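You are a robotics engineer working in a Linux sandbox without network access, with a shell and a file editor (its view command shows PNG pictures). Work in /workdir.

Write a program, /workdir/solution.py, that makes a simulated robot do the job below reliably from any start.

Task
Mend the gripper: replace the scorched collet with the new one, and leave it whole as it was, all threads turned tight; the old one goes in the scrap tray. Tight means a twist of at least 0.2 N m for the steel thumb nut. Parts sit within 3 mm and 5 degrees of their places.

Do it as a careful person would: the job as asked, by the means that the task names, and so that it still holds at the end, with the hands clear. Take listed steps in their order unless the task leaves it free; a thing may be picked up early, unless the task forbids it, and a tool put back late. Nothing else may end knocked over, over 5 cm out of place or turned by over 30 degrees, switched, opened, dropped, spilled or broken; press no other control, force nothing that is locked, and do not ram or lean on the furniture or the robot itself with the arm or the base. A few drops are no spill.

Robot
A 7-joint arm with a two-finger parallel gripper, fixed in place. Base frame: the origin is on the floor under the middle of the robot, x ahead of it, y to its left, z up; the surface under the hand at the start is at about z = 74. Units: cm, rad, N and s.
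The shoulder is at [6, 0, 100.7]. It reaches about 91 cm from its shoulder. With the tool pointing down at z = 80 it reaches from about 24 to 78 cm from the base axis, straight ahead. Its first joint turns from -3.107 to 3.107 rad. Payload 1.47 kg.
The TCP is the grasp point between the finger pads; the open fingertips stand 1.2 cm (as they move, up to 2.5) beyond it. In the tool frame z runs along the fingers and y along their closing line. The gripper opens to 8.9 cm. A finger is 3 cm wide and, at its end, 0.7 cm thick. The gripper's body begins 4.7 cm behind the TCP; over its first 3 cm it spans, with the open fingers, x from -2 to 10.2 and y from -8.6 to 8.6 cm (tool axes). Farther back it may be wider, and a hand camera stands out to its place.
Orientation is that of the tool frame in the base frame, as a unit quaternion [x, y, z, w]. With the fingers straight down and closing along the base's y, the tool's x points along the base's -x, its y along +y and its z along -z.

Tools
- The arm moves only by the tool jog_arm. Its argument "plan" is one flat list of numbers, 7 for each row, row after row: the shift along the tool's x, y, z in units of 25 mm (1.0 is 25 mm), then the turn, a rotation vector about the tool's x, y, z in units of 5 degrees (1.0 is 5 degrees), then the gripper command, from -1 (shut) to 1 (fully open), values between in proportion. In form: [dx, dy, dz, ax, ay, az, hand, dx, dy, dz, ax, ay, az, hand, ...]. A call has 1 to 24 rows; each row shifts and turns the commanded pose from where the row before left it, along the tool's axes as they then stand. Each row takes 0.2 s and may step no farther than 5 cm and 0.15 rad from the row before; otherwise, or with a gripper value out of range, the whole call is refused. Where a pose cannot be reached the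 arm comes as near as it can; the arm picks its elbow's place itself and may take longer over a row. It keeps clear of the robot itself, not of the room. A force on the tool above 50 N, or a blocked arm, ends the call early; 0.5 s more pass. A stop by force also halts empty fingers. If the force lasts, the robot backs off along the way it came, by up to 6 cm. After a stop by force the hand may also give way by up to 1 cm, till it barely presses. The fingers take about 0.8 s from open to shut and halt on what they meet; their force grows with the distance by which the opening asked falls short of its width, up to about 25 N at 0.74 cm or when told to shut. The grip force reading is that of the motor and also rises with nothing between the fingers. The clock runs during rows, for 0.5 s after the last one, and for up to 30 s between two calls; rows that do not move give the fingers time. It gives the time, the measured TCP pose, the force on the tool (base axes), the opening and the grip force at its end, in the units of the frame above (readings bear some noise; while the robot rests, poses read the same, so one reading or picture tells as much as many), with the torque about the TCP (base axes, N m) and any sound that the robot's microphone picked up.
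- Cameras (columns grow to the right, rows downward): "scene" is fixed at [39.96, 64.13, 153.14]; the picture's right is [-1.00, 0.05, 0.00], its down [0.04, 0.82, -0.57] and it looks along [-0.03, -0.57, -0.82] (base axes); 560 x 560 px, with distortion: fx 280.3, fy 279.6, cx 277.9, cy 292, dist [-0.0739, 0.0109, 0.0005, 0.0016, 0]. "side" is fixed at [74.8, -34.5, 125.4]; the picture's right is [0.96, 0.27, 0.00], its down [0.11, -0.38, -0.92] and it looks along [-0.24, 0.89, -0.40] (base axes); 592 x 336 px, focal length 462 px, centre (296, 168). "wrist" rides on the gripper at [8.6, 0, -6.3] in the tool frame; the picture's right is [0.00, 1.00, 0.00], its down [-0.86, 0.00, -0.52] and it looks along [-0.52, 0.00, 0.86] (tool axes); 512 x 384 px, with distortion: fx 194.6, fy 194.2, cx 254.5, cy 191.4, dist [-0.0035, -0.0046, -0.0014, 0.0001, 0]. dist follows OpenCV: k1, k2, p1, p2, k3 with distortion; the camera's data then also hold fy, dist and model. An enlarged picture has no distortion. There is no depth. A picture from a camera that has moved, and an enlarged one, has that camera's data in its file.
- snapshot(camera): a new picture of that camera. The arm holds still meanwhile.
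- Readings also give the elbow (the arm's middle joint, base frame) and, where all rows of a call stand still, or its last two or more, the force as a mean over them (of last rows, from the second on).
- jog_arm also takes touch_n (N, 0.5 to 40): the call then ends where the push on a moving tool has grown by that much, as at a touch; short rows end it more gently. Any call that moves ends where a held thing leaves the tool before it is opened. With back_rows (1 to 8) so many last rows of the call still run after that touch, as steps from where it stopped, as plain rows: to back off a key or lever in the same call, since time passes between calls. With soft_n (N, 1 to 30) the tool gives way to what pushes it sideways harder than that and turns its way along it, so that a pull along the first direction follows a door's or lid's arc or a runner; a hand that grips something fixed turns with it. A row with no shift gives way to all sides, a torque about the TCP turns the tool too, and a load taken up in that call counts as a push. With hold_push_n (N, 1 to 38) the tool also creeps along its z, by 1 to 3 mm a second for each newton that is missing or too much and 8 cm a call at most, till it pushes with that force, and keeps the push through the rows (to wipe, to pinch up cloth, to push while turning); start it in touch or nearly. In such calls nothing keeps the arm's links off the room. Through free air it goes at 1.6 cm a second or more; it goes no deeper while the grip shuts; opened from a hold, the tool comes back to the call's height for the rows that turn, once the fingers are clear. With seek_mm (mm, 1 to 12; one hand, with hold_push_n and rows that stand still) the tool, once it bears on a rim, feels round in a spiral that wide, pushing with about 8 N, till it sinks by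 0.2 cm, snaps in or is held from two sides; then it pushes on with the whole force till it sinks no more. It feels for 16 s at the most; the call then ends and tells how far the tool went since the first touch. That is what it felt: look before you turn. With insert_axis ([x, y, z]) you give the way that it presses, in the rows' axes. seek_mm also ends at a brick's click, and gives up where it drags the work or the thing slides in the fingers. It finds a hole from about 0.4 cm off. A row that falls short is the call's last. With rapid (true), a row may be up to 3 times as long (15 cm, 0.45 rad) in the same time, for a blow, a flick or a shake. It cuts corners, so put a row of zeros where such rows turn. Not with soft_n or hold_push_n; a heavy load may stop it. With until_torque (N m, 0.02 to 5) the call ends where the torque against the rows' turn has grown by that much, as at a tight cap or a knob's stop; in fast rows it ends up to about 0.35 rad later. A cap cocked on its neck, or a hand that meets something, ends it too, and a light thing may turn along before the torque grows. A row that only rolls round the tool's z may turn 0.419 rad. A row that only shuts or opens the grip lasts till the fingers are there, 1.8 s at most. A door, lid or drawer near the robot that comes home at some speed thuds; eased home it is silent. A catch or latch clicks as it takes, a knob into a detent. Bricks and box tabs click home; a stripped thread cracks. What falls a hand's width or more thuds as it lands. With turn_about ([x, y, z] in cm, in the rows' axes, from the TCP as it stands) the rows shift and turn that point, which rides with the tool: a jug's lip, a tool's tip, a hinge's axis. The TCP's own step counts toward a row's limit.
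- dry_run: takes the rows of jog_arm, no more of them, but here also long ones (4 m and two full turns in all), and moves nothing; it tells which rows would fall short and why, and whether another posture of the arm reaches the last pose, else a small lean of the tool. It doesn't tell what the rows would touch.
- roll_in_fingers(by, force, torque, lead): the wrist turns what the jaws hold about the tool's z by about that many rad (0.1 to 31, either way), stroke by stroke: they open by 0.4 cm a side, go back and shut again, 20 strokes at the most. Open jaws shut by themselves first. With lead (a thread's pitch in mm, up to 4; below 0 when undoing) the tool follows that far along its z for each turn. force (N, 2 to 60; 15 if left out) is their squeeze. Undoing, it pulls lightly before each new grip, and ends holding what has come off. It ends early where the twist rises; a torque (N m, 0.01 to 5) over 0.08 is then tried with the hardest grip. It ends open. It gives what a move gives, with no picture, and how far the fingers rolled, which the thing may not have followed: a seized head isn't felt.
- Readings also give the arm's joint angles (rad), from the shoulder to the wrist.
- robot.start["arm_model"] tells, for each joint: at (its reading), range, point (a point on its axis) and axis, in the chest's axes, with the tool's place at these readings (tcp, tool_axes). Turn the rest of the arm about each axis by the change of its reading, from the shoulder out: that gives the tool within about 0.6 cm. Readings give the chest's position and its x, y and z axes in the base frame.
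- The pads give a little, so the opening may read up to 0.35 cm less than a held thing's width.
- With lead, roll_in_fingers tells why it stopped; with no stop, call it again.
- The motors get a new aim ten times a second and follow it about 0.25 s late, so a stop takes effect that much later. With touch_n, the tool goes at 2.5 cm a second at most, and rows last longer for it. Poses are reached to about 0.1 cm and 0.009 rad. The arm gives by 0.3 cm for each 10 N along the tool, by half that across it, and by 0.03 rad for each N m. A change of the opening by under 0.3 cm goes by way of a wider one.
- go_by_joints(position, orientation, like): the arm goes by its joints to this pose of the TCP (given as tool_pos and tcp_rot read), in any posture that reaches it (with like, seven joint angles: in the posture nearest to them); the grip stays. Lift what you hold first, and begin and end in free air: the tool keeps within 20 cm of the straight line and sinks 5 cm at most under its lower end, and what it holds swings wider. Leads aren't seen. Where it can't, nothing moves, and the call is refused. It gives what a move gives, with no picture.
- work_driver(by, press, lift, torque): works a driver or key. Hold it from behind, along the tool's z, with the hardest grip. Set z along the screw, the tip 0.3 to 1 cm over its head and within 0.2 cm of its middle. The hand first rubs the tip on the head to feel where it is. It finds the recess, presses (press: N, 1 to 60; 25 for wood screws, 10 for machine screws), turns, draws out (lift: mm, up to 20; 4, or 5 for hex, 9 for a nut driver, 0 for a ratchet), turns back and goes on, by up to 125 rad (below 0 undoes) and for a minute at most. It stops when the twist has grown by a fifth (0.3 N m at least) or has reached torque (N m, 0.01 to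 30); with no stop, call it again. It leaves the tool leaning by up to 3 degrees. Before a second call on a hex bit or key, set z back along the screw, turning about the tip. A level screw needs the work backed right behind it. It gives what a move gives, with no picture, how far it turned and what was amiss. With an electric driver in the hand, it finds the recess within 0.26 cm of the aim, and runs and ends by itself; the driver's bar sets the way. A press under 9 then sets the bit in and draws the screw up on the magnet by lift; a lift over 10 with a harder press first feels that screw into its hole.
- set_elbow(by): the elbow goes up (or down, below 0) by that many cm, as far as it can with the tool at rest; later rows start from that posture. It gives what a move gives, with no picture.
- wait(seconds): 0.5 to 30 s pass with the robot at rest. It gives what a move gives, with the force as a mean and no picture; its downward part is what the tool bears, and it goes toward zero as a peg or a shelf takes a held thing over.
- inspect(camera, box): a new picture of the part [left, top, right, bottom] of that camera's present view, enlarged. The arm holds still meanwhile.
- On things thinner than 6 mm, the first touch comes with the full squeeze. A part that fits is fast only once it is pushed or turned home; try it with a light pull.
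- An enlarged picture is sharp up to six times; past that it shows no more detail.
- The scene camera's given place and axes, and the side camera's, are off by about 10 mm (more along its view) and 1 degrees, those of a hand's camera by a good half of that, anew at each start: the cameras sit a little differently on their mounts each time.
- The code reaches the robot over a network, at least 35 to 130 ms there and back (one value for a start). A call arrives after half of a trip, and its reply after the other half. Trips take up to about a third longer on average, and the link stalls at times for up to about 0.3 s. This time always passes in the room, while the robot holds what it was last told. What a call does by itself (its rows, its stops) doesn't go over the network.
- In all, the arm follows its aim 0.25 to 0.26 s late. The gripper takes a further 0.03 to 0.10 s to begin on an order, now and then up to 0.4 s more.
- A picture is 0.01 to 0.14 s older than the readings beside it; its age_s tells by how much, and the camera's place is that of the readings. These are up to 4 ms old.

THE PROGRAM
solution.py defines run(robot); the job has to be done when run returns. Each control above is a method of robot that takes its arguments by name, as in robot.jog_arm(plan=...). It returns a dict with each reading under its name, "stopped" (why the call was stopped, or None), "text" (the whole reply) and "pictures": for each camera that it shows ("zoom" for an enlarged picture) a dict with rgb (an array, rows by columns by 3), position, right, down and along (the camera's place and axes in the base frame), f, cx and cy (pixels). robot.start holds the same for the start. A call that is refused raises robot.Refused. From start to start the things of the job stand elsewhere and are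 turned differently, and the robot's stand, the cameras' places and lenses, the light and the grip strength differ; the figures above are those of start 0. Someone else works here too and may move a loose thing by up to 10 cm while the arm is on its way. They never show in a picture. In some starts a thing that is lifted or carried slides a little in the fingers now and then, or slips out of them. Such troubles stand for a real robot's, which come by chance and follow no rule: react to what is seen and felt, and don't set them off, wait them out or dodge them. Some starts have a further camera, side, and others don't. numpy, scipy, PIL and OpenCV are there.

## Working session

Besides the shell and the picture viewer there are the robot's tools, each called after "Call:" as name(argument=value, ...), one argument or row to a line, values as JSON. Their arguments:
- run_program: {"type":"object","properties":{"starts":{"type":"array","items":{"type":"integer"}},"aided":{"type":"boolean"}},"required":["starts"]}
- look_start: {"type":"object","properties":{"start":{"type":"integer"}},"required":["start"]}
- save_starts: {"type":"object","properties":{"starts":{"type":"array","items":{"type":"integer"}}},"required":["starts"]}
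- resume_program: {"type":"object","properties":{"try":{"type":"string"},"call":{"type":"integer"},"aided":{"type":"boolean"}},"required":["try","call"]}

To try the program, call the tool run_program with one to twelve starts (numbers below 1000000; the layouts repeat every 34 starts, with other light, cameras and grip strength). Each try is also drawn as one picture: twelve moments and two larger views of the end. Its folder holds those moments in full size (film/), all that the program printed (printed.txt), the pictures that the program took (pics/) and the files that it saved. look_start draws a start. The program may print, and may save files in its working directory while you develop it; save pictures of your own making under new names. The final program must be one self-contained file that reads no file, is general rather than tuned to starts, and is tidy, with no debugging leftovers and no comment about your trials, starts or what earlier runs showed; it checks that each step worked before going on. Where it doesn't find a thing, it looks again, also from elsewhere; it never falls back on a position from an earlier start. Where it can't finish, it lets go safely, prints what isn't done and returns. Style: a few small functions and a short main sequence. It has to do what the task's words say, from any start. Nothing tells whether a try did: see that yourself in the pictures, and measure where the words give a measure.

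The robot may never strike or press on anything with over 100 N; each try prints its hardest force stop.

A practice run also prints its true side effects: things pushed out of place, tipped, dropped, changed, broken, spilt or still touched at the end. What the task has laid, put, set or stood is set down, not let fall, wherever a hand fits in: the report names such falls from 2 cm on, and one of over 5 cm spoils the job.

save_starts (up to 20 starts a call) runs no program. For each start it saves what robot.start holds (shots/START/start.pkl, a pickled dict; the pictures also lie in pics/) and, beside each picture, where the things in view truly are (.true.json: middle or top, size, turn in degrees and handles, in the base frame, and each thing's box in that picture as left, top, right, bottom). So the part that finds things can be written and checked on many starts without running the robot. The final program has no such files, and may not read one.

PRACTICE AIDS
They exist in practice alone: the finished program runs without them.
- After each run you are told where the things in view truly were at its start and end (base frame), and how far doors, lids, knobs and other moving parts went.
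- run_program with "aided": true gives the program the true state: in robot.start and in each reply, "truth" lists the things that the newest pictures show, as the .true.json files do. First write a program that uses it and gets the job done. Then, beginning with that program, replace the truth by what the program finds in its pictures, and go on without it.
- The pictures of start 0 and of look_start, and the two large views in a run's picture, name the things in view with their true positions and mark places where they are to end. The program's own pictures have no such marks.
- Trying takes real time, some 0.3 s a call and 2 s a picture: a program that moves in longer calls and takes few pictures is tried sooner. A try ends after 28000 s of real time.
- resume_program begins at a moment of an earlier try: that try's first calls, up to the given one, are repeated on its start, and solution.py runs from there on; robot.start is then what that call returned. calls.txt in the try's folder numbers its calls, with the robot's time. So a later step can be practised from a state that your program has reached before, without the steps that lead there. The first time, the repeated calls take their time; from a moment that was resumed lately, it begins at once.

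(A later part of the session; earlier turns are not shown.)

```bash
cd /workdir && cat src/a_geo.py src/b_see.py
```

```text
"""Replaces the scorched collet of a cell gripper. Lengths are in cm, angles in rad.

Poses are 4x4 matrices in the base frame. A part's frame lies in the middle of its top face, z up, x along it.
"""
from contextlib import suppress
from dataclasses import dataclass, replace
from functools import cache
from itertools import product
from operator import itemgetter

import cv2
import numpy as np
from numpy.linalg import inv, norm
from scipy.spatial.transform import Rotation


class Trouble(Exception):
    """A step can't be done."""


class Missed(Trouble):
    """A part isn't in the fingers as it should be, and has to be taken anew."""


# ---------------------------------------------------------------- geometry

def pose(x=0., y=0., z=0., yaw=0., pitch=0., roll=0.):
    result = np.eye(4)
    result[:3, :3] = Rotation.from_euler('ZYX', [yaw, pitch, roll]).as_matrix()
    result[:3, 3] = x, y, z
    return result


def apply(frame, points):
    return points @ frame[:3, :3].T + frame[:3, 3]


def raised(frame, by):
    return pose(z=by) @ frame


def at_height(frame, z):
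    return raised(frame, z - frame[2, 3])


def turned_to(frame, yaw):
    """A level frame at the same point."""
    return pose(*frame[:3, 3], yaw)


def heading(frame):
    return np.arctan2(frame[1, 0], frame[0, 0])


def apart(a, b):
    """The distance between two poses, seen from above."""
    return norm(a[:2, 3] - b[:2, 3])


def wrap(angle):
    return (angle + np.pi) % (2 * np.pi) - np.pi


def beside(points, top, size):
    """How far points are beside a box, seen from above."""
    return (abs(apply(inv(top), points)[..., :2]) - np.array(size[:2]) / 2).max(-1)


def gap(points, top, size):
    """How far points are beside or above a box."""
    return np.maximum(beside(points, top, size), points[:, 2] - top[2, 3])


def ring(radius, x=0., z=0., hole=False):
    """A round rim, as rows of (point, outward normal)."""
    angles = np.linspace(0, 2 * np.pi, 36, endpoint=False)
    out = np.c_[np.cos(angles), np.sin(angles), 0 * angles]
    return np.stack([out * radius + [x, 0, z], -out if hole else out], 1)


def oblong(length, width, x=0., step=0.4):
    """A rectangular rim, as rows of (point, outward normal)."""
    rows = []
    for side in (-1, 1):
        rows += [[(x + s, side * width / 2, 0), (0, side, 0)] for s in np.arange((step - length) / 2, length / 2, step)]
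        rows += [[(x + side * length / 2, s, 0), (side, 0, 0)] for s in np.arange((step - width) / 2, width / 2, step)]
    return np.array(rows)


def barrel(length, width, x=0.):
    """The edges of a cylinder on its side, as they are seen from above."""
    rims = oblong(length, width, x, 0.15)
    rims[:, 0, 2] = np.sqrt(np.maximum(width ** 2 / 4 - rims[:, 0, 1] ** 2, 0))
    return rims


# ---------------------------------------------------------------- the things of the job

@dataclass(eq=False)
class Kind:
    """A sort of part, standing or lying in one way. A part on its side has its frame on its axis, x toward its top."""
    name: str
    size: tuple              # length, width, height of the frame over the ground
    rims: np.ndarray         # edges of the top face
    face: np.ndarray         # points that show its colour
    colour: str
    grip: float = 0.15       # height of the fingertips over the ground when it is gripped
    wall: float = 0.         # depth of the side walls that can't be told from the top face
    righted: 'Kind' = None   # if it has fallen over: what a quarter turn makes of it
    par: float = 1.          # how well it must match to be believed, against other parts

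    @property
    def round(self):
        return self.size[0] == self.size[1]

    @property
    def small(self):
        return self.size[0] < 5

    @property
    def shape(self):
        return replace(self, colour='any')


@dataclass(eq=False)
class Part:
    kind: Kind
    place: np.ndarray           # where it was last seen or put
    home: np.ndarray = None     # its place in the gripper that is mended
    spot: np.ndarray = None     # where it may wait on the bench


BENCH = 74.
PINS, STUDS = (-5.4, -1.8, 1.8, 5.4), (-8.8, 8.8)                  # along the gripper
KEEPER_TOP, PIN_TOP, COLLET_TOP, STUD_TOP = 7., 7.3, 9.8, 11.1     # over the bench
LEAD, THREAD = 0.1, 0.6                                            # a nut's travel in one turn, and in all
TRAY_FLOOR = 0.4
TIGHT = 0.25                                                       # N m; 0.2 is asked for
FIXTURE_BOXES = [(pose(z=1), (23, 10.4)), (pose(z=5.8), (20.5, 4.8)), (pose(z=COLLET_TOP), (13.4, 2.6)),
                 *((pose(x, 0, STUD_TOP), (0.6, 0.6)) for x in STUDS)]
TRAY_BOXES = [(pose(z=TRAY_FLOOR - 3), (13, 10)), *((pose(6.3 * side), (0.4, 10)) for side in (-1, 1)),
              *((pose(0, 4.8 * side), (13, 0.4)) for side in (-1, 1))]
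PLATE_RIMS = np.vstack([oblong(20.5, 4.8)] + [ring(1.5, x, hole=True) for x in PINS])
COLLET_RIMS = np.vstack([ring(1.19), ring(0.93, hole=True)])
NUT_RIMS = np.vstack([ring(1.32), ring(0.34, hole=True)])

NUT = Kind('thumb nut', (2.7, 2.7, 1.45), NUT_RIMS, ring(0.85), 'light', 0.25)
SPACER = Kind('spacer', (1.6, 1.6, 2.), np.vstack([ring(0.76), ring(0.435, hole=True)]), ring(0.6), 'light', 0.3)
STRIPPER = Kind('stripper plate', (20.5, 4.8, 0.8), PLATE_RIMS, oblong(16, 3.9), 'dark', 0.1, 0.8, par=1.1)
KEEPER = Kind('keeper plate', (20.5, 4.8, 0.8), PLATE_RIMS, oblong(16, 3.9), 'light', 0.1, 0.8, par=1.1)
NEW_COLLET = Kind('new collet', (2.6, 2.6, 4.), COLLET_RIMS, ring(1.06), 'yellow', 1.3)
OLD_COLLET = Kind('scorched collet', (2.6, 2.6, 4.), COLLET_RIMS, ring(1.06), 'brown', 1.3)
TRAY = Kind('scrap tray', (13., 10., 3.), oblong(13, 10), oblong(10, 7), 'red')
COLLET_ROW = Kind('row of collets', (20.5, 4.8, COLLET_TOP),
                  np.vstack([ring(r, x) for x in PINS for r in (1.19, 0.93)]),
                  np.vstack([ring(1.06, x) for x in PINS]), 'yellow')

KNURL = np.array([[(x, 1.35 * np.sin(angle), 1.35 * np.cos(angle)), (0, 1, 0)]
                  for x, angle in product((0, 0.25, 0.5), np.linspace(-0.8, 0.8, 12))])
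LYING_COLLET_RIMS = np.vstack([barrel(4, 2.6), barrel(0.4, 3.3, -1.8)]) @ pose(pitch=-0.1)[:3, :3]
NUT_ON_EDGE = Kind(NUT.name, (1.45, 2.7, 1.35), np.vstack([barrel(1, 2.7, 0.225), barrel(0.45, 1.45, -0.5), KNURL]),
                   ring(2.3, z=-1.35), 'bench', righted=NUT, par=0.62)
FALLEN = [NUT_ON_EDGE,
          Kind(NUT.name, NUT.size, np.vstack([ring(1.32, z=-0.45), ring(0.72)]), ring(0.55), 'light', 0.1,
               righted=NUT_ON_EDGE),
          Kind(SPACER.name, (2., 1.6, 0.8), barrel(2, 1.6), oblong(1.4, 1), 'light', righted=SPACER),
          *(Kind(kind.name, (4., 2.6, 1.45), LYING_COLLET_RIMS, oblong(3, 1.6), kind.colour, righted=kind, par=0.9)
            for kind in (NEW_COLLET, OLD_COLLET))]

# ---------------------------------------------------------------- seeing

class View:
    """A picture of the hand camera, with the pose of the tool and that of the camera on the tool."""

    def __init__(self, picture, tool, mount):
        self.image = cv2.GaussianBlur(picture['rgb'].astype(np.float32), (0, 0), 0.8)
        self.focus, self.centre = picture['f'], np.array([picture['cx'], picture['cy']])
        self.tool, self.mount = tool, mount
        shades = np.log(self.image[::8, ::8].reshape(-1, 3) + 8)
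        green = shades[:, 1] - shades[:, 0]
        self.bench = np.median(shades[green >= np.percentile(green, 60)], axis=0)

    @property
    def camera(self):
        return self.tool @ self.mount

    def pixels(self, points):
        """Projects points that are given in the camera's frame."""
        return self.focus * points[..., :2] / np.maximum(points[..., 2:], 0.1) + self.centre

    def sample(self, pixels):
        pixels = pixels.astype(np.float32)
        return cv2.remap(self.image, pixels[..., 0], pixels[..., 1], cv2.INTER_CUBIC, borderMode=cv2.BORDER_REPLICATE)

    def shades(self, pixels):
        """Log colours against the bench's."""
        return np.log(np.maximum(self.sample(pixels), 0) + 8) - self.bench

    def shows(self, pixels):
        return ((pixels > 2) & (pixels < np.array(self.image.shape[1::-1]) - 3)).all(-1)

    def flat(self, plane, cells, step):
        """The picture laid on a plane (rows go with y), and where it covers it."""
        x, y = np.meshgrid(*[np.arange(-n, n + 1) * step for n in cells])
        pixels = self.pixels(apply(inv(self.camera) @ plane, np.dstack([x, y, 0 * x])))
        return self.shades(pixels), self.shows(pixels)

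    def edges(self, frame, rims, reach):
        """The picture's edges within reach (px) of the rims of a thing whose frame the camera sees so."""
        points = apply(frame, rims[:, 0])
        at = self.pixels(points)
        along = self.pixels(points + 0.01 * np.cross(rims[:, 1], [0, 0, 1]) @ frame[:3, :3].T) - at
        across = along[:, ::-1] * [1, -1] / (norm(along, axis=1, keepdims=True) + 1e-12)
        steps = np.arange(-reach - 1, reach + 1.1, 0.5)
        profile = np.log(np.maximum(self.sample(at[:, None] + steps[:, None] * across[:, None]), 0) + 40)
        slope = norm(profile[:, 2:] - profile[:, :-2], axis=2)
        left, mid, right, steps = slope[:, :-2], slope[:, 1:-1], slope[:, 2:], steps[2:-2]
        merit = ((mid > left) & (mid >= right)) * np.sqrt(mid) * np.exp(-0.5 * (steps / reach) ** 2)
        best = np.arange(len(at)), merit.argmax(1)
        offset = steps[best[1]] + 0.25 * (left - right)[best] / np.minimum((left - 2 * mid + right)[best], -1e-6)
        weight = np.clip(mid[best] / 0.06, 0, 1) * (merit[best] > 0) * self.shows(at)
        return at + np.clip(offset, -reach, reach)[:, None] * across, across, weight


def colours(flat, covered):
    """The colour classes of a flat picture."""
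    red, green, blue = np.moveaxis(flat, 2, 0)
    red, blue, light = red - green, blue - green, (red + green + blue) / 3
    vivid = (blue < -0.3) | (red > 0.35)
    return {'bench': covered & (np.hypot(red, blue) < 0.05) & (abs(light) < 0.45),
            'yellow': (blue < -0.3) & (red < -blue) & (green > -0.8),
            'red': (red > 0.35) & (blue > -0.15), 'brown': (red > 0.22) & (blue < 0) & (light < -0.15),
            'any': covered, 'dark': light < -0.3, 'light': ~vivid & (light > -0.4)}


def stencil(points, values, step):
    """A filter kernel that averages the values at these points."""
    cells = np.round(points / step).astype(int)
    half = abs(cells).max(0)
    kernel = np.zeros(2 * half[::-1] + 1, np.float32)
    np.add.at(kernel, (cells[:, 1] + half[1], cells[:, 0] + half[0]), values / len(points))
    return kernel


def match(view, kind, plane, spread, yaws=(0.,), step=0.1, count=6):
    """The places of a plane, within spread (x, y) of its middle, most like the kind's top face: (score, pose)."""
    inner = np.ceil(np.array(spread) / step).astype(int)
    margin = int(norm(kind.rims[:, 0], axis=1).max() / step) + 3
    flat, covered = view.flat(plane, inner + margin, step)
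    if not covered.any():
        return []
    slope = cv2.Sobel(flat, -1, 1, 0) + 1j * cv2.Sobel(flat, -1, 0, 1)
    field = (slope ** 2).sum(2) / ((abs(slope) ** 2).sum(2) + 0.1) * covered
    tint = colours(flat, covered)[kind.colour].astype(np.float32)
    eye, scores = (inv(plane) @ view.camera)[:3, 3], []
    for yaw in yaws:
        rims, face = (apply(pose(yaw=yaw), rows) for rows in (kind.rims, kind.face))
        for rows in (rims, face):
            rows[:, 0] -= rows[:, 0, 2:] * eye / eye[2]
        normal = (rims[:, 1, 0] + 1j * rims[:, 1, 1]) ** 2
        score = sum(cv2.filter2D(part(field), -1, stencil(rims[:, 0, :2], part(normal), step))
                    for part in (np.real, np.imag))
        score *= np.minimum(cv2.filter2D(tint, -1, stencil(face[:, 0, :2], 1.6, step)), 1)
        scores.append(score[margin:-margin, margin:-margin])
    best, turn = np.max(scores, 0) / kind.par, np.argmax(scores, 0)
    found = []
    for _ in range(count):
        row, column = np.unravel_index(best.argmax(), best.shape)
        shift = (np.array([column, row]) - inner) * step
        found.append((best[row, column], plane @ pose(*shift, yaw=yaws[turn[row, column]])))
        cv2.circle(best, (int(column), int(row)), int(kind.size[1] / 2 / step), -1., -1)
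    return found


def fit(views, rims, frames, spread, reaches, first=None):
    """The values x, each about within its spread, with which rims seen at frames(x) lie on the views' edges.

    The edges are first sought at the frames `first`, if given. Also gives the share of the rims that were seen.
    """
    def project(values):
        return np.vstack([view.pixels(apply(frame, rims[:, 0])) for view, frame in zip(views, frames(values * spread))])

    x, unit = np.zeros(len(spread)), np.eye(len(spread))
    for reach in reaches:
        found = [view.edges(frame, rims, reach) for view, frame in zip(views, first or frames(x * spread))]
        (edge, across, weight), first = map(np.concatenate, zip(*found)), None
        at = project(x)
        miss = ((at - edge) * across).sum(1)
        slopes = np.stack([((project(x + 1e-3 * row) - at) * across).sum(1) * 1e3 for row in unit], 1)
        trust = weight
        for _ in range(8):
            change = -np.linalg.solve(slopes.T @ (slopes * trust[:, None]) + unit, slopes.T @ (trust * miss) + x)
            left = miss + slopes @ change
            trust = weight / (1 + (4 * left / reach) ** 2)
        x += change
    return x * spread, np.mean(weight * (abs(left) < 2))


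def refine(view, kind, guess, spread):
    """Fits a part's pose, which may differ from the guess by the spread (x, y, z, yaw, pitch, roll)."""
    seen = inv(view.camera) @ guess
    rims = kind.rims.copy()
    rims[((inv(seen)[:3, 3] - rims[:, 0]) * rims[:, 1]).sum(1) > 0, 0, 2] -= kind.wall
    x, share = fit([view], rims, lambda values: [seen @ pose(*values)], np.array(spread), (5, 3, 2, 2))
    return guess @ pose(*x), share


def tint(view, kind, place):
    """The share of a part's top face that has its colour."""
    pixels = view.pixels(apply(inv(view.camera) @ place, kind.face[None, :, 0]))
    return colours(view.shades(pixels), view.shows(pixels))[kind.colour].mean()


def candidates(view, kind, plane, spread, turn=np.pi / 2):
    """Places of a level plane, within spread of its middle, that look like the kind's top face: (score, pose)."""
    turn = np.pi if kind.righted else turn
    yaws = [0.] if kind.round else np.arange(-turn, turn, min(0.13, 0.5 / kind.size[0]))
    return match(view, kind, plane, (spread, spread), yaws, 0.1 if kind.small else 0.2)


def recognise(view, kind, guess, spread=2.):
    """What is most like a part near the guess: (score, pose). The pose of an upright part is exact."""
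    found = [one for one in candidates(view, kind, guess, spread, 0.1)[:2] if one[0] > 0]
    if not kind.righted:
        places = [refine(view, kind, place, [0.3, 0.3, 0.02, 0 if kind.round else 0.03, 0, 0])[0] for _, place in found]
        found = [one for place in places for one in match(view, kind, place, (0, 0), count=1)]
    return max(found, key=itemgetter(0), default=(0, guess))


def measure(view, kind, guess):
    """The pose of a part between the fingers. Its depth in the picture is trusted only if it has slid."""
    planes = [guess @ pose(z=z, pitch=pitch) for z, pitch in product(np.linspace(-.8, .8, 5), np.linspace(-.2, .2, 5))]
    best = max((match(view, kind, plane, (1.2, 0.2), step=0.05 if kind.round else 0.1, count=1)[0]
                for plane in planes), key=itemgetter(0))[1]
    free, seen = refine(view, kind, best, [0.3, 0.1, 0.3, 0.003, 0.1, 0.003])
    near, seen_near = refine(view, kind, guess, [0.05, 0.05, 0.002, 0.003, 0.001, 0.001])
    return free if seen > max(0.5, seen_near) and norm((free - guess)[:3, 3]) > 0.25 else near
```

```bash
cd /workdir && cat src/c_arm.py src/d_site.py
```

```text
# ---------------------------------------------------------------- moving

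SHOULDER = np.array([6., 0., 100.7])
DOWN = pose(roll=np.pi)
LOOK = -0.54            # the tool's pitch at which the hand camera looks straight down
SWING = 2.4             # how far the wrist may turn either way
OPEN = 8.87
SAFE_Z, HIGH_Z = BENCH + 16, BENCH + 30


def polar(tool):
    """A tool pose as (azimuth, radius, z, yaw against the azimuth, pitch, roll)."""
    x, y, _ = tool[:3, 3] - SHOULDER
    yaw, pitch, roll = Rotation.from_matrix((tool @ DOWN)[:3, :3]).as_euler('ZYX')
    return np.array([np.arctan2(y, x), np.hypot(x, y), tool[2, 3], wrap(yaw - np.arctan2(y, x)), pitch, roll])


def tool_at(azimuth, radius, z, yaw=0., pitch=0., roll=0.):
    return pose(*SHOULDER[:2], z, azimuth) @ pose(radius, 0, 0, yaw, pitch, roll) @ DOWN


def reach_left(tool):
    """How much farther the arm could stretch at this pose."""
    wrist = apply(tool, np.array([0, 0, -24.7])) - SHOULDER
    along = wrist @ tool[:3, 2]
    return 64.9 - np.hypot(along, np.sqrt(wrist @ wrist - along ** 2) - 7.6)


def within_reach(tool):
    """A pose, drawn in if need be: an arm that is stretched right out may fold its elbow the wrong way."""
    while reach_left(tool) < 0.4:
        tool = tool_at(*polar(tool) - [0, 0.1, 0, 0, 0, 0])
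    return tool


def fingertip(opening):
    """How far the fingertips stand beyond the TCP."""
    return np.sqrt(5.5 ** 2 - (opening / 2 - 0.89) ** 2) - 3


@cache
def hand_outline(opening):
    """Points on the underside of the hand: fingers, linkage, camera and wrist."""
    tip = fingertip(opening)
    fingers = [(x, side * (opening / 2 + out), tip - up)
               for x, side, (out, up) in product((-1.5, 0, 1.5), (-1, 1), ((0, 0), (0.7, 0), (2.5, 3.5)))]
    linkage = product((-2, 2), np.linspace(-8.6, 8.6, 9), [-4.7])
    camera = product(np.linspace(4, 10.2, 4), (-2, 2), (-4.7, -7.7))
    return np.array([*fingers, *linkage, *camera, *np.vstack([ring(5.5, z=z)[::3, 0] for z in (-9, -16, -23)])])


class Arm:
    """Moves the tool, and takes the hand camera's pictures. `tool` is the measured pose, `aim` the commanded one."""

    def __init__(self, robot):
        self.robot, self.opening, self.lens = robot, OPEN, robot.start['pictures']['wrist']
        self.note(robot.start)
        camera = np.eye(4)
        camera[:3] = np.transpose([self.lens[key] for key in ('right', 'down', 'along', 'position')])
        self.mount = inv(self.tool) @ camera

    @property
    def z(self):
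        return self.tool[2, 3]

    def note(self, reply, aim=None):
        self.tool = pose(*reply['tool_pos'])
        self.tool[:3, :3] = Rotation.from_quat(reply['tcp_rot']).as_matrix()
        self.aim = self.tool if aim is None or reply['stopped'] or norm(aim - self.tool) > 1.5 else aim
        self.width, self.force = reply['gripper_width'], np.array(reply['contact_force'])
        self.wound_up = abs(reply['joint angles'][2]) > 0.7 or abs(reply['joint angles'][4]) > 1.3
        if self.opening == 0 and (self.width < 0.8 or 'left the tool' in str(reply['stopped'])):
            raise Missed('the fingers are empty')

    def follow(self, path, **stops):
        """Goes through a list of poses. False if a touch or a twist ended that early."""
        path = [within_reach(tool) for tool in path]
        for first in range(0, len(path), 24):
            poses = path[first:first + 24]
            steps = [inv(a) @ b for a, b in zip([path[first - 1] if first else self.aim] + poses, poses)]
            rows = [[*step[:3, 3] / 2.5, *Rotation.from_matrix(step[:3, :3]).as_rotvec(degrees=True) / 5,
                     2 * self.opening / OPEN - 1] for step in steps]
            reply = self.robot.jog_arm(plan=np.ravel(rows).round(5).tolist(), **stops)
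            self.note(reply, poses[-1])
            if reply['stopped'] and not stops:
                raise Trouble(reply['stopped'])
            if reply['stopped']:
                return False
            if self.aim is self.tool:
                raise Missed("the arm doesn't get there")
        return True

    def path(self, goal, step):
        """Poses from here to a goal, round the robot's own column."""
        start = polar(self.aim)
        way = polar(goal) - start
        length = norm([way[0] * (start[1] + max(way[1], 0)), way[1], way[2]])
        count = int(max(length / step, norm([way[0] + way[3], way[4], way[5]]) / 0.12)) + 1
        return [tool_at(*start + way * k / count) for k in range(1, count + 1)]

    def move(self, goal, step=3.5, rest=1, **stops):
        return self.follow(self.path(goal, step) + [goal] * rest, **stops)

    def rise(self, z, step=3.5):
        self.move(at_height(self.aim, z), step, rest=0)

    def travel(self, goal, rest=1):
        """Goes up, across and down again, over all that stands on the bench."""
        if self.wound_up:
            self.unwind(polar(goal)[0])
        if self.z < SAFE_Z - 0.5:
            self.rise(SAFE_Z)
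        self.move(at_height(goal, max(goal[2, 3], SAFE_Z)), rest=rest)
        if goal[2, 3] < SAFE_Z - 0.5 and not self.move(goal, 0.5, rest, touch_n=10):
            raise Missed('something is in the way')

    def settle(self, goal, within=0.04):
        """Goes to a pose in free air, making up by halves for what is measured to be amiss."""
        for _ in range(12):
            amiss = polar(self.tool) - polar(goal)
            there = apart(self.tool, goal) < within and abs(amiss[2]) < 2 * within and abs(amiss[3]) < within / 6
            if there or norm(self.force) > 6:
                return
            if norm(self.aim - goal) < 1e-6:
                self.aim = tool_at(*polar(goal) + amiss / 2)
            self.move(goal)

    def feel(self, z, step=0.2):
        """Goes gently up or down to a height, giving way to rubbing. False if something stands in the way."""
        for _ in range(8):
            before = self.z
            if self.move(at_height(self.aim, z), step, touch_n=6):
                return True
            if abs(self.z - before) < 0.08:
                break
            if norm(self.force[:2]) > 2:
                self.move(pose(*self.force[:2] * 0.015) @ self.aim, rest=0)
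        return False

    def spin(self, goal, rate=0.4, **stops):
        """Centres the upright tool on a goal close by, and turns it to that goal about its own axis."""
        start, end = polar(self.aim), polar(goal)
        count = int(abs(end[3] - start[3]) / rate) + 2
        return self.follow([tool_at(*end[:2], *step) for step in np.linspace(start[2:4], end[2:4], count)], **stops)

    def jaws(self, opening):
        self.opening = opening
        self.follow([self.aim] * 2)

    def unwind(self, azimuth):
        """Goes high over the bench, and there brings the elbow up and the wrist to the middle of its range."""
        start, goal = polar(self.tool), tool_at(azimuth, 52, HIGH_Z)
        with suppress(Missed):
            self.rise(max(self.z, SAFE_Z))
            self.move(tool_at(start[0], min(start[1], 52), max(self.z, HIGH_Z), np.clip(start[3], -2.2, 2.2)))
        with suppress(self.robot.Refused):
            self.note(self.robot.go_by_joints(position=goal[:3, 3].tolist(), like=[azimuth, .5, 0, 2, 0, 1.5, 0],
                                              orientation=Rotation.from_matrix(goal[:3, :3]).as_quat().tolist()))

    def view(self, place, span):
        """A picture of all within span of a place."""
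        seen = (inv(self.tool @ self.mount) @ place)[:3, 3]
        size = np.array(self.lens['rgb'].shape[1::-1])
        half = size * np.clip(self.lens['f'] * span / seen[2] / size[1], 0.1, 0.5)
        middle = np.clip(self.lens['f'] * seen[:2] / seen[2] + size / 2, half, size - half)
        reply = self.robot.inspect(camera='wrist', box=[round(edge) for edge in (*middle - half, *middle + half)])
        return View(reply['pictures']['zoom'], self.tool, self.mount)

    def look(self, place, span, z=SAFE_Z + 1):
        """Takes the camera over a place, or as near as is safe, and takes a picture."""
        azimuth, radius = polar(place)[:2]
        self.travel(tool_at(azimuth, np.clip(radius - 8, 32, 66), z, pitch=LOOK), rest=3)
        return self.view(place, span)


# ---------------------------------------------------------------- the survey

def sight_fixture(arm, azimuth):
    """A rough frame of the top of the stack, with y away from the robot: seen from afar, then from right over it."""
    row = tool_at(azimuth, 60, BENCH + COLLET_TOP) @ DOWN
    for z, spread in ((HIGH_Z, 28), (HIGH_Z - 6, 6)):
        plane = turned_to(row, polar(row)[0])
        view = arm.look(plane, spread + 11, z)
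        score, row = match(view, COLLET_ROW, plane, (spread, spread), np.arange(-np.pi, 0, 0.05), 0.2)[0]
        if score < 0.45:
            raise Missed('there is no row of collets')
    return row


def fit_stack(arm, views, top, sure, first=None):
    """Fits the frame of the stack's top together with the camera's place on the hand."""
    rims = np.vstack([COLLET_ROW.rims] + [NUT.rims + [[x, 0, NUT.size[2]], [0, 0, 0]] for x in STUDS])
    x, share = fit(views, rims, lambda x: [inv(view.tool @ arm.mount @ pose(*x[:6])) @ top @ pose(*x[6:]) for view in views],
                   np.array([0.4, 0.4, 0.8, 0.01, 0.01, 0.01, 1, 1, 1, 0.05]), (8, 8, 5, 3, 3, 2, 2), first)
    if share < sure:
        raise Missed("the stack doesn't look as it should")
    arm.mount = arm.mount @ pose(*x[:6])
    return top @ pose(*x[6:])


def calibrate(arm, top):
    """The exact frame of the stack's top, from pictures of many sides and then from close by the nuts."""
    views, first = [], []
    for yaw, pitch, along in ((0, LOOK, 0), (1.6, LOOK, 7), (1.6, 0, -7), (SWING, 0, 0),
                              (-1.6, LOOK, -7), (-1.6, 0, 7), (-SWING, 0, 0)):
        tool = turned_to(top @ pose(along), polar(top)[0] + yaw) @ pose(pitch=pitch) @ DOWN @ pose(-1.5, 0, -12)
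        arm.move(tool, rest=4)
        views.append(arm.view(top, 12))
        row = match(views[-1], COLLET_ROW, top, (1.7, 1.7), np.arange(-0.06, 0.061, 0.015), count=1)[0][1]
        first.append(inv(views[-1].camera) @ row)
    top = fit_stack(arm, views, top, 0.75, first)
    for x, yaw in product(STUDS, (-np.pi / 2, np.pi / 2)):
        nut = top @ pose(x, 0, NUT.size[2])
        arm.travel(turned_to(raised(nut, 2.2), polar(nut)[0] + yaw) @ DOWN, rest=4)
        views.append(arm.view(nut, 5))
    return fit_stack(arm, views, top, 0.62)


def find_fixture(arm):
    """The frame of the gripper that is to be mended, on the bench under its middle."""
    mount = arm.mount
    for azimuth in (0.3, 0.9, -0.3, -0.9, 1.4, -1.4, 0.6, 0):
        arm.mount = mount
        with suppress(Missed):
            arm.unwind(azimuth)
            return raised(calibrate(arm, sight_fixture(arm, azimuth)), -COLLET_TOP)
    raise Trouble("the gripper that is to be mended can't be found")


def scorched_pins(view, fixture):
    """The pins whose collets aren't yellow."""
    return [pin for pin in PINS if tint(view, NEW_COLLET, fixture @ pose(pin, 0, COLLET_TOP)) < 0.5]


class Bench:
    """A map of the free bench round the fixture."""
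    STEP, CELLS = 0.5, np.array([90, 70])

    def __init__(self, views, fixture):
        self.fixture = fixture
        free = np.any([colours(*view.flat(fixture, self.CELLS, self.STEP))['bench'] for view in views], 0)
        self.free = cv2.medianBlur(free.astype(np.uint8), 3)
        self.bulky = cv2.morphologyEx(1 - self.free, cv2.MORPH_OPEN, cv2.getStructuringElement(cv2.MORPH_ELLIPSE, (31, 31)))
        self.x, self.y = np.meshgrid(*[np.arange(-n, n + 1) * self.STEP for n in self.CELLS])
        radius = norm(apply(fixture, np.dstack([self.x, self.y, 0 * self.x]))[..., :2] - SHOULDER[:2], axis=2)
        self.handy = (radius > 36) & (radius < 62) & (abs(self.x) < 36)
        self.free[(abs(self.x) < 15) & (self.y > -11)] = 0

    def reserve(self, kind):
        """The roomiest place that is left for a part."""
        room = cv2.distanceTransform(self.free, cv2.DIST_L2, 5) * self.STEP
        room = cv2.erode(room, np.ones((1, int((kind.size[0] - kind.size[1]) / self.STEP) + 1))) * self.handy
        if room.max() < kind.size[1] / 2 + 2:
            raise Trouble(f'there is no room on the bench for the {kind.name}')
        x, y = self.x.flat[room.argmax()], self.y.flat[room.argmax()]
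        self.free[(abs(self.x - x) < kind.size[0] / 2) & (abs(self.y - y) < kind.size[1] / 2)] = 0
        return self.fixture @ pose(x, y, kind.size[2])

    def crowding(self, points):
        """The share of the points that lie over something bulky."""
        cells = apply(inv(self.fixture), points)[:, :2] / self.STEP + self.CELLS
        column, row = np.clip(cells, 0, 2 * self.CELLS).astype(int).T
        return self.bulky[row, column].mean()
```

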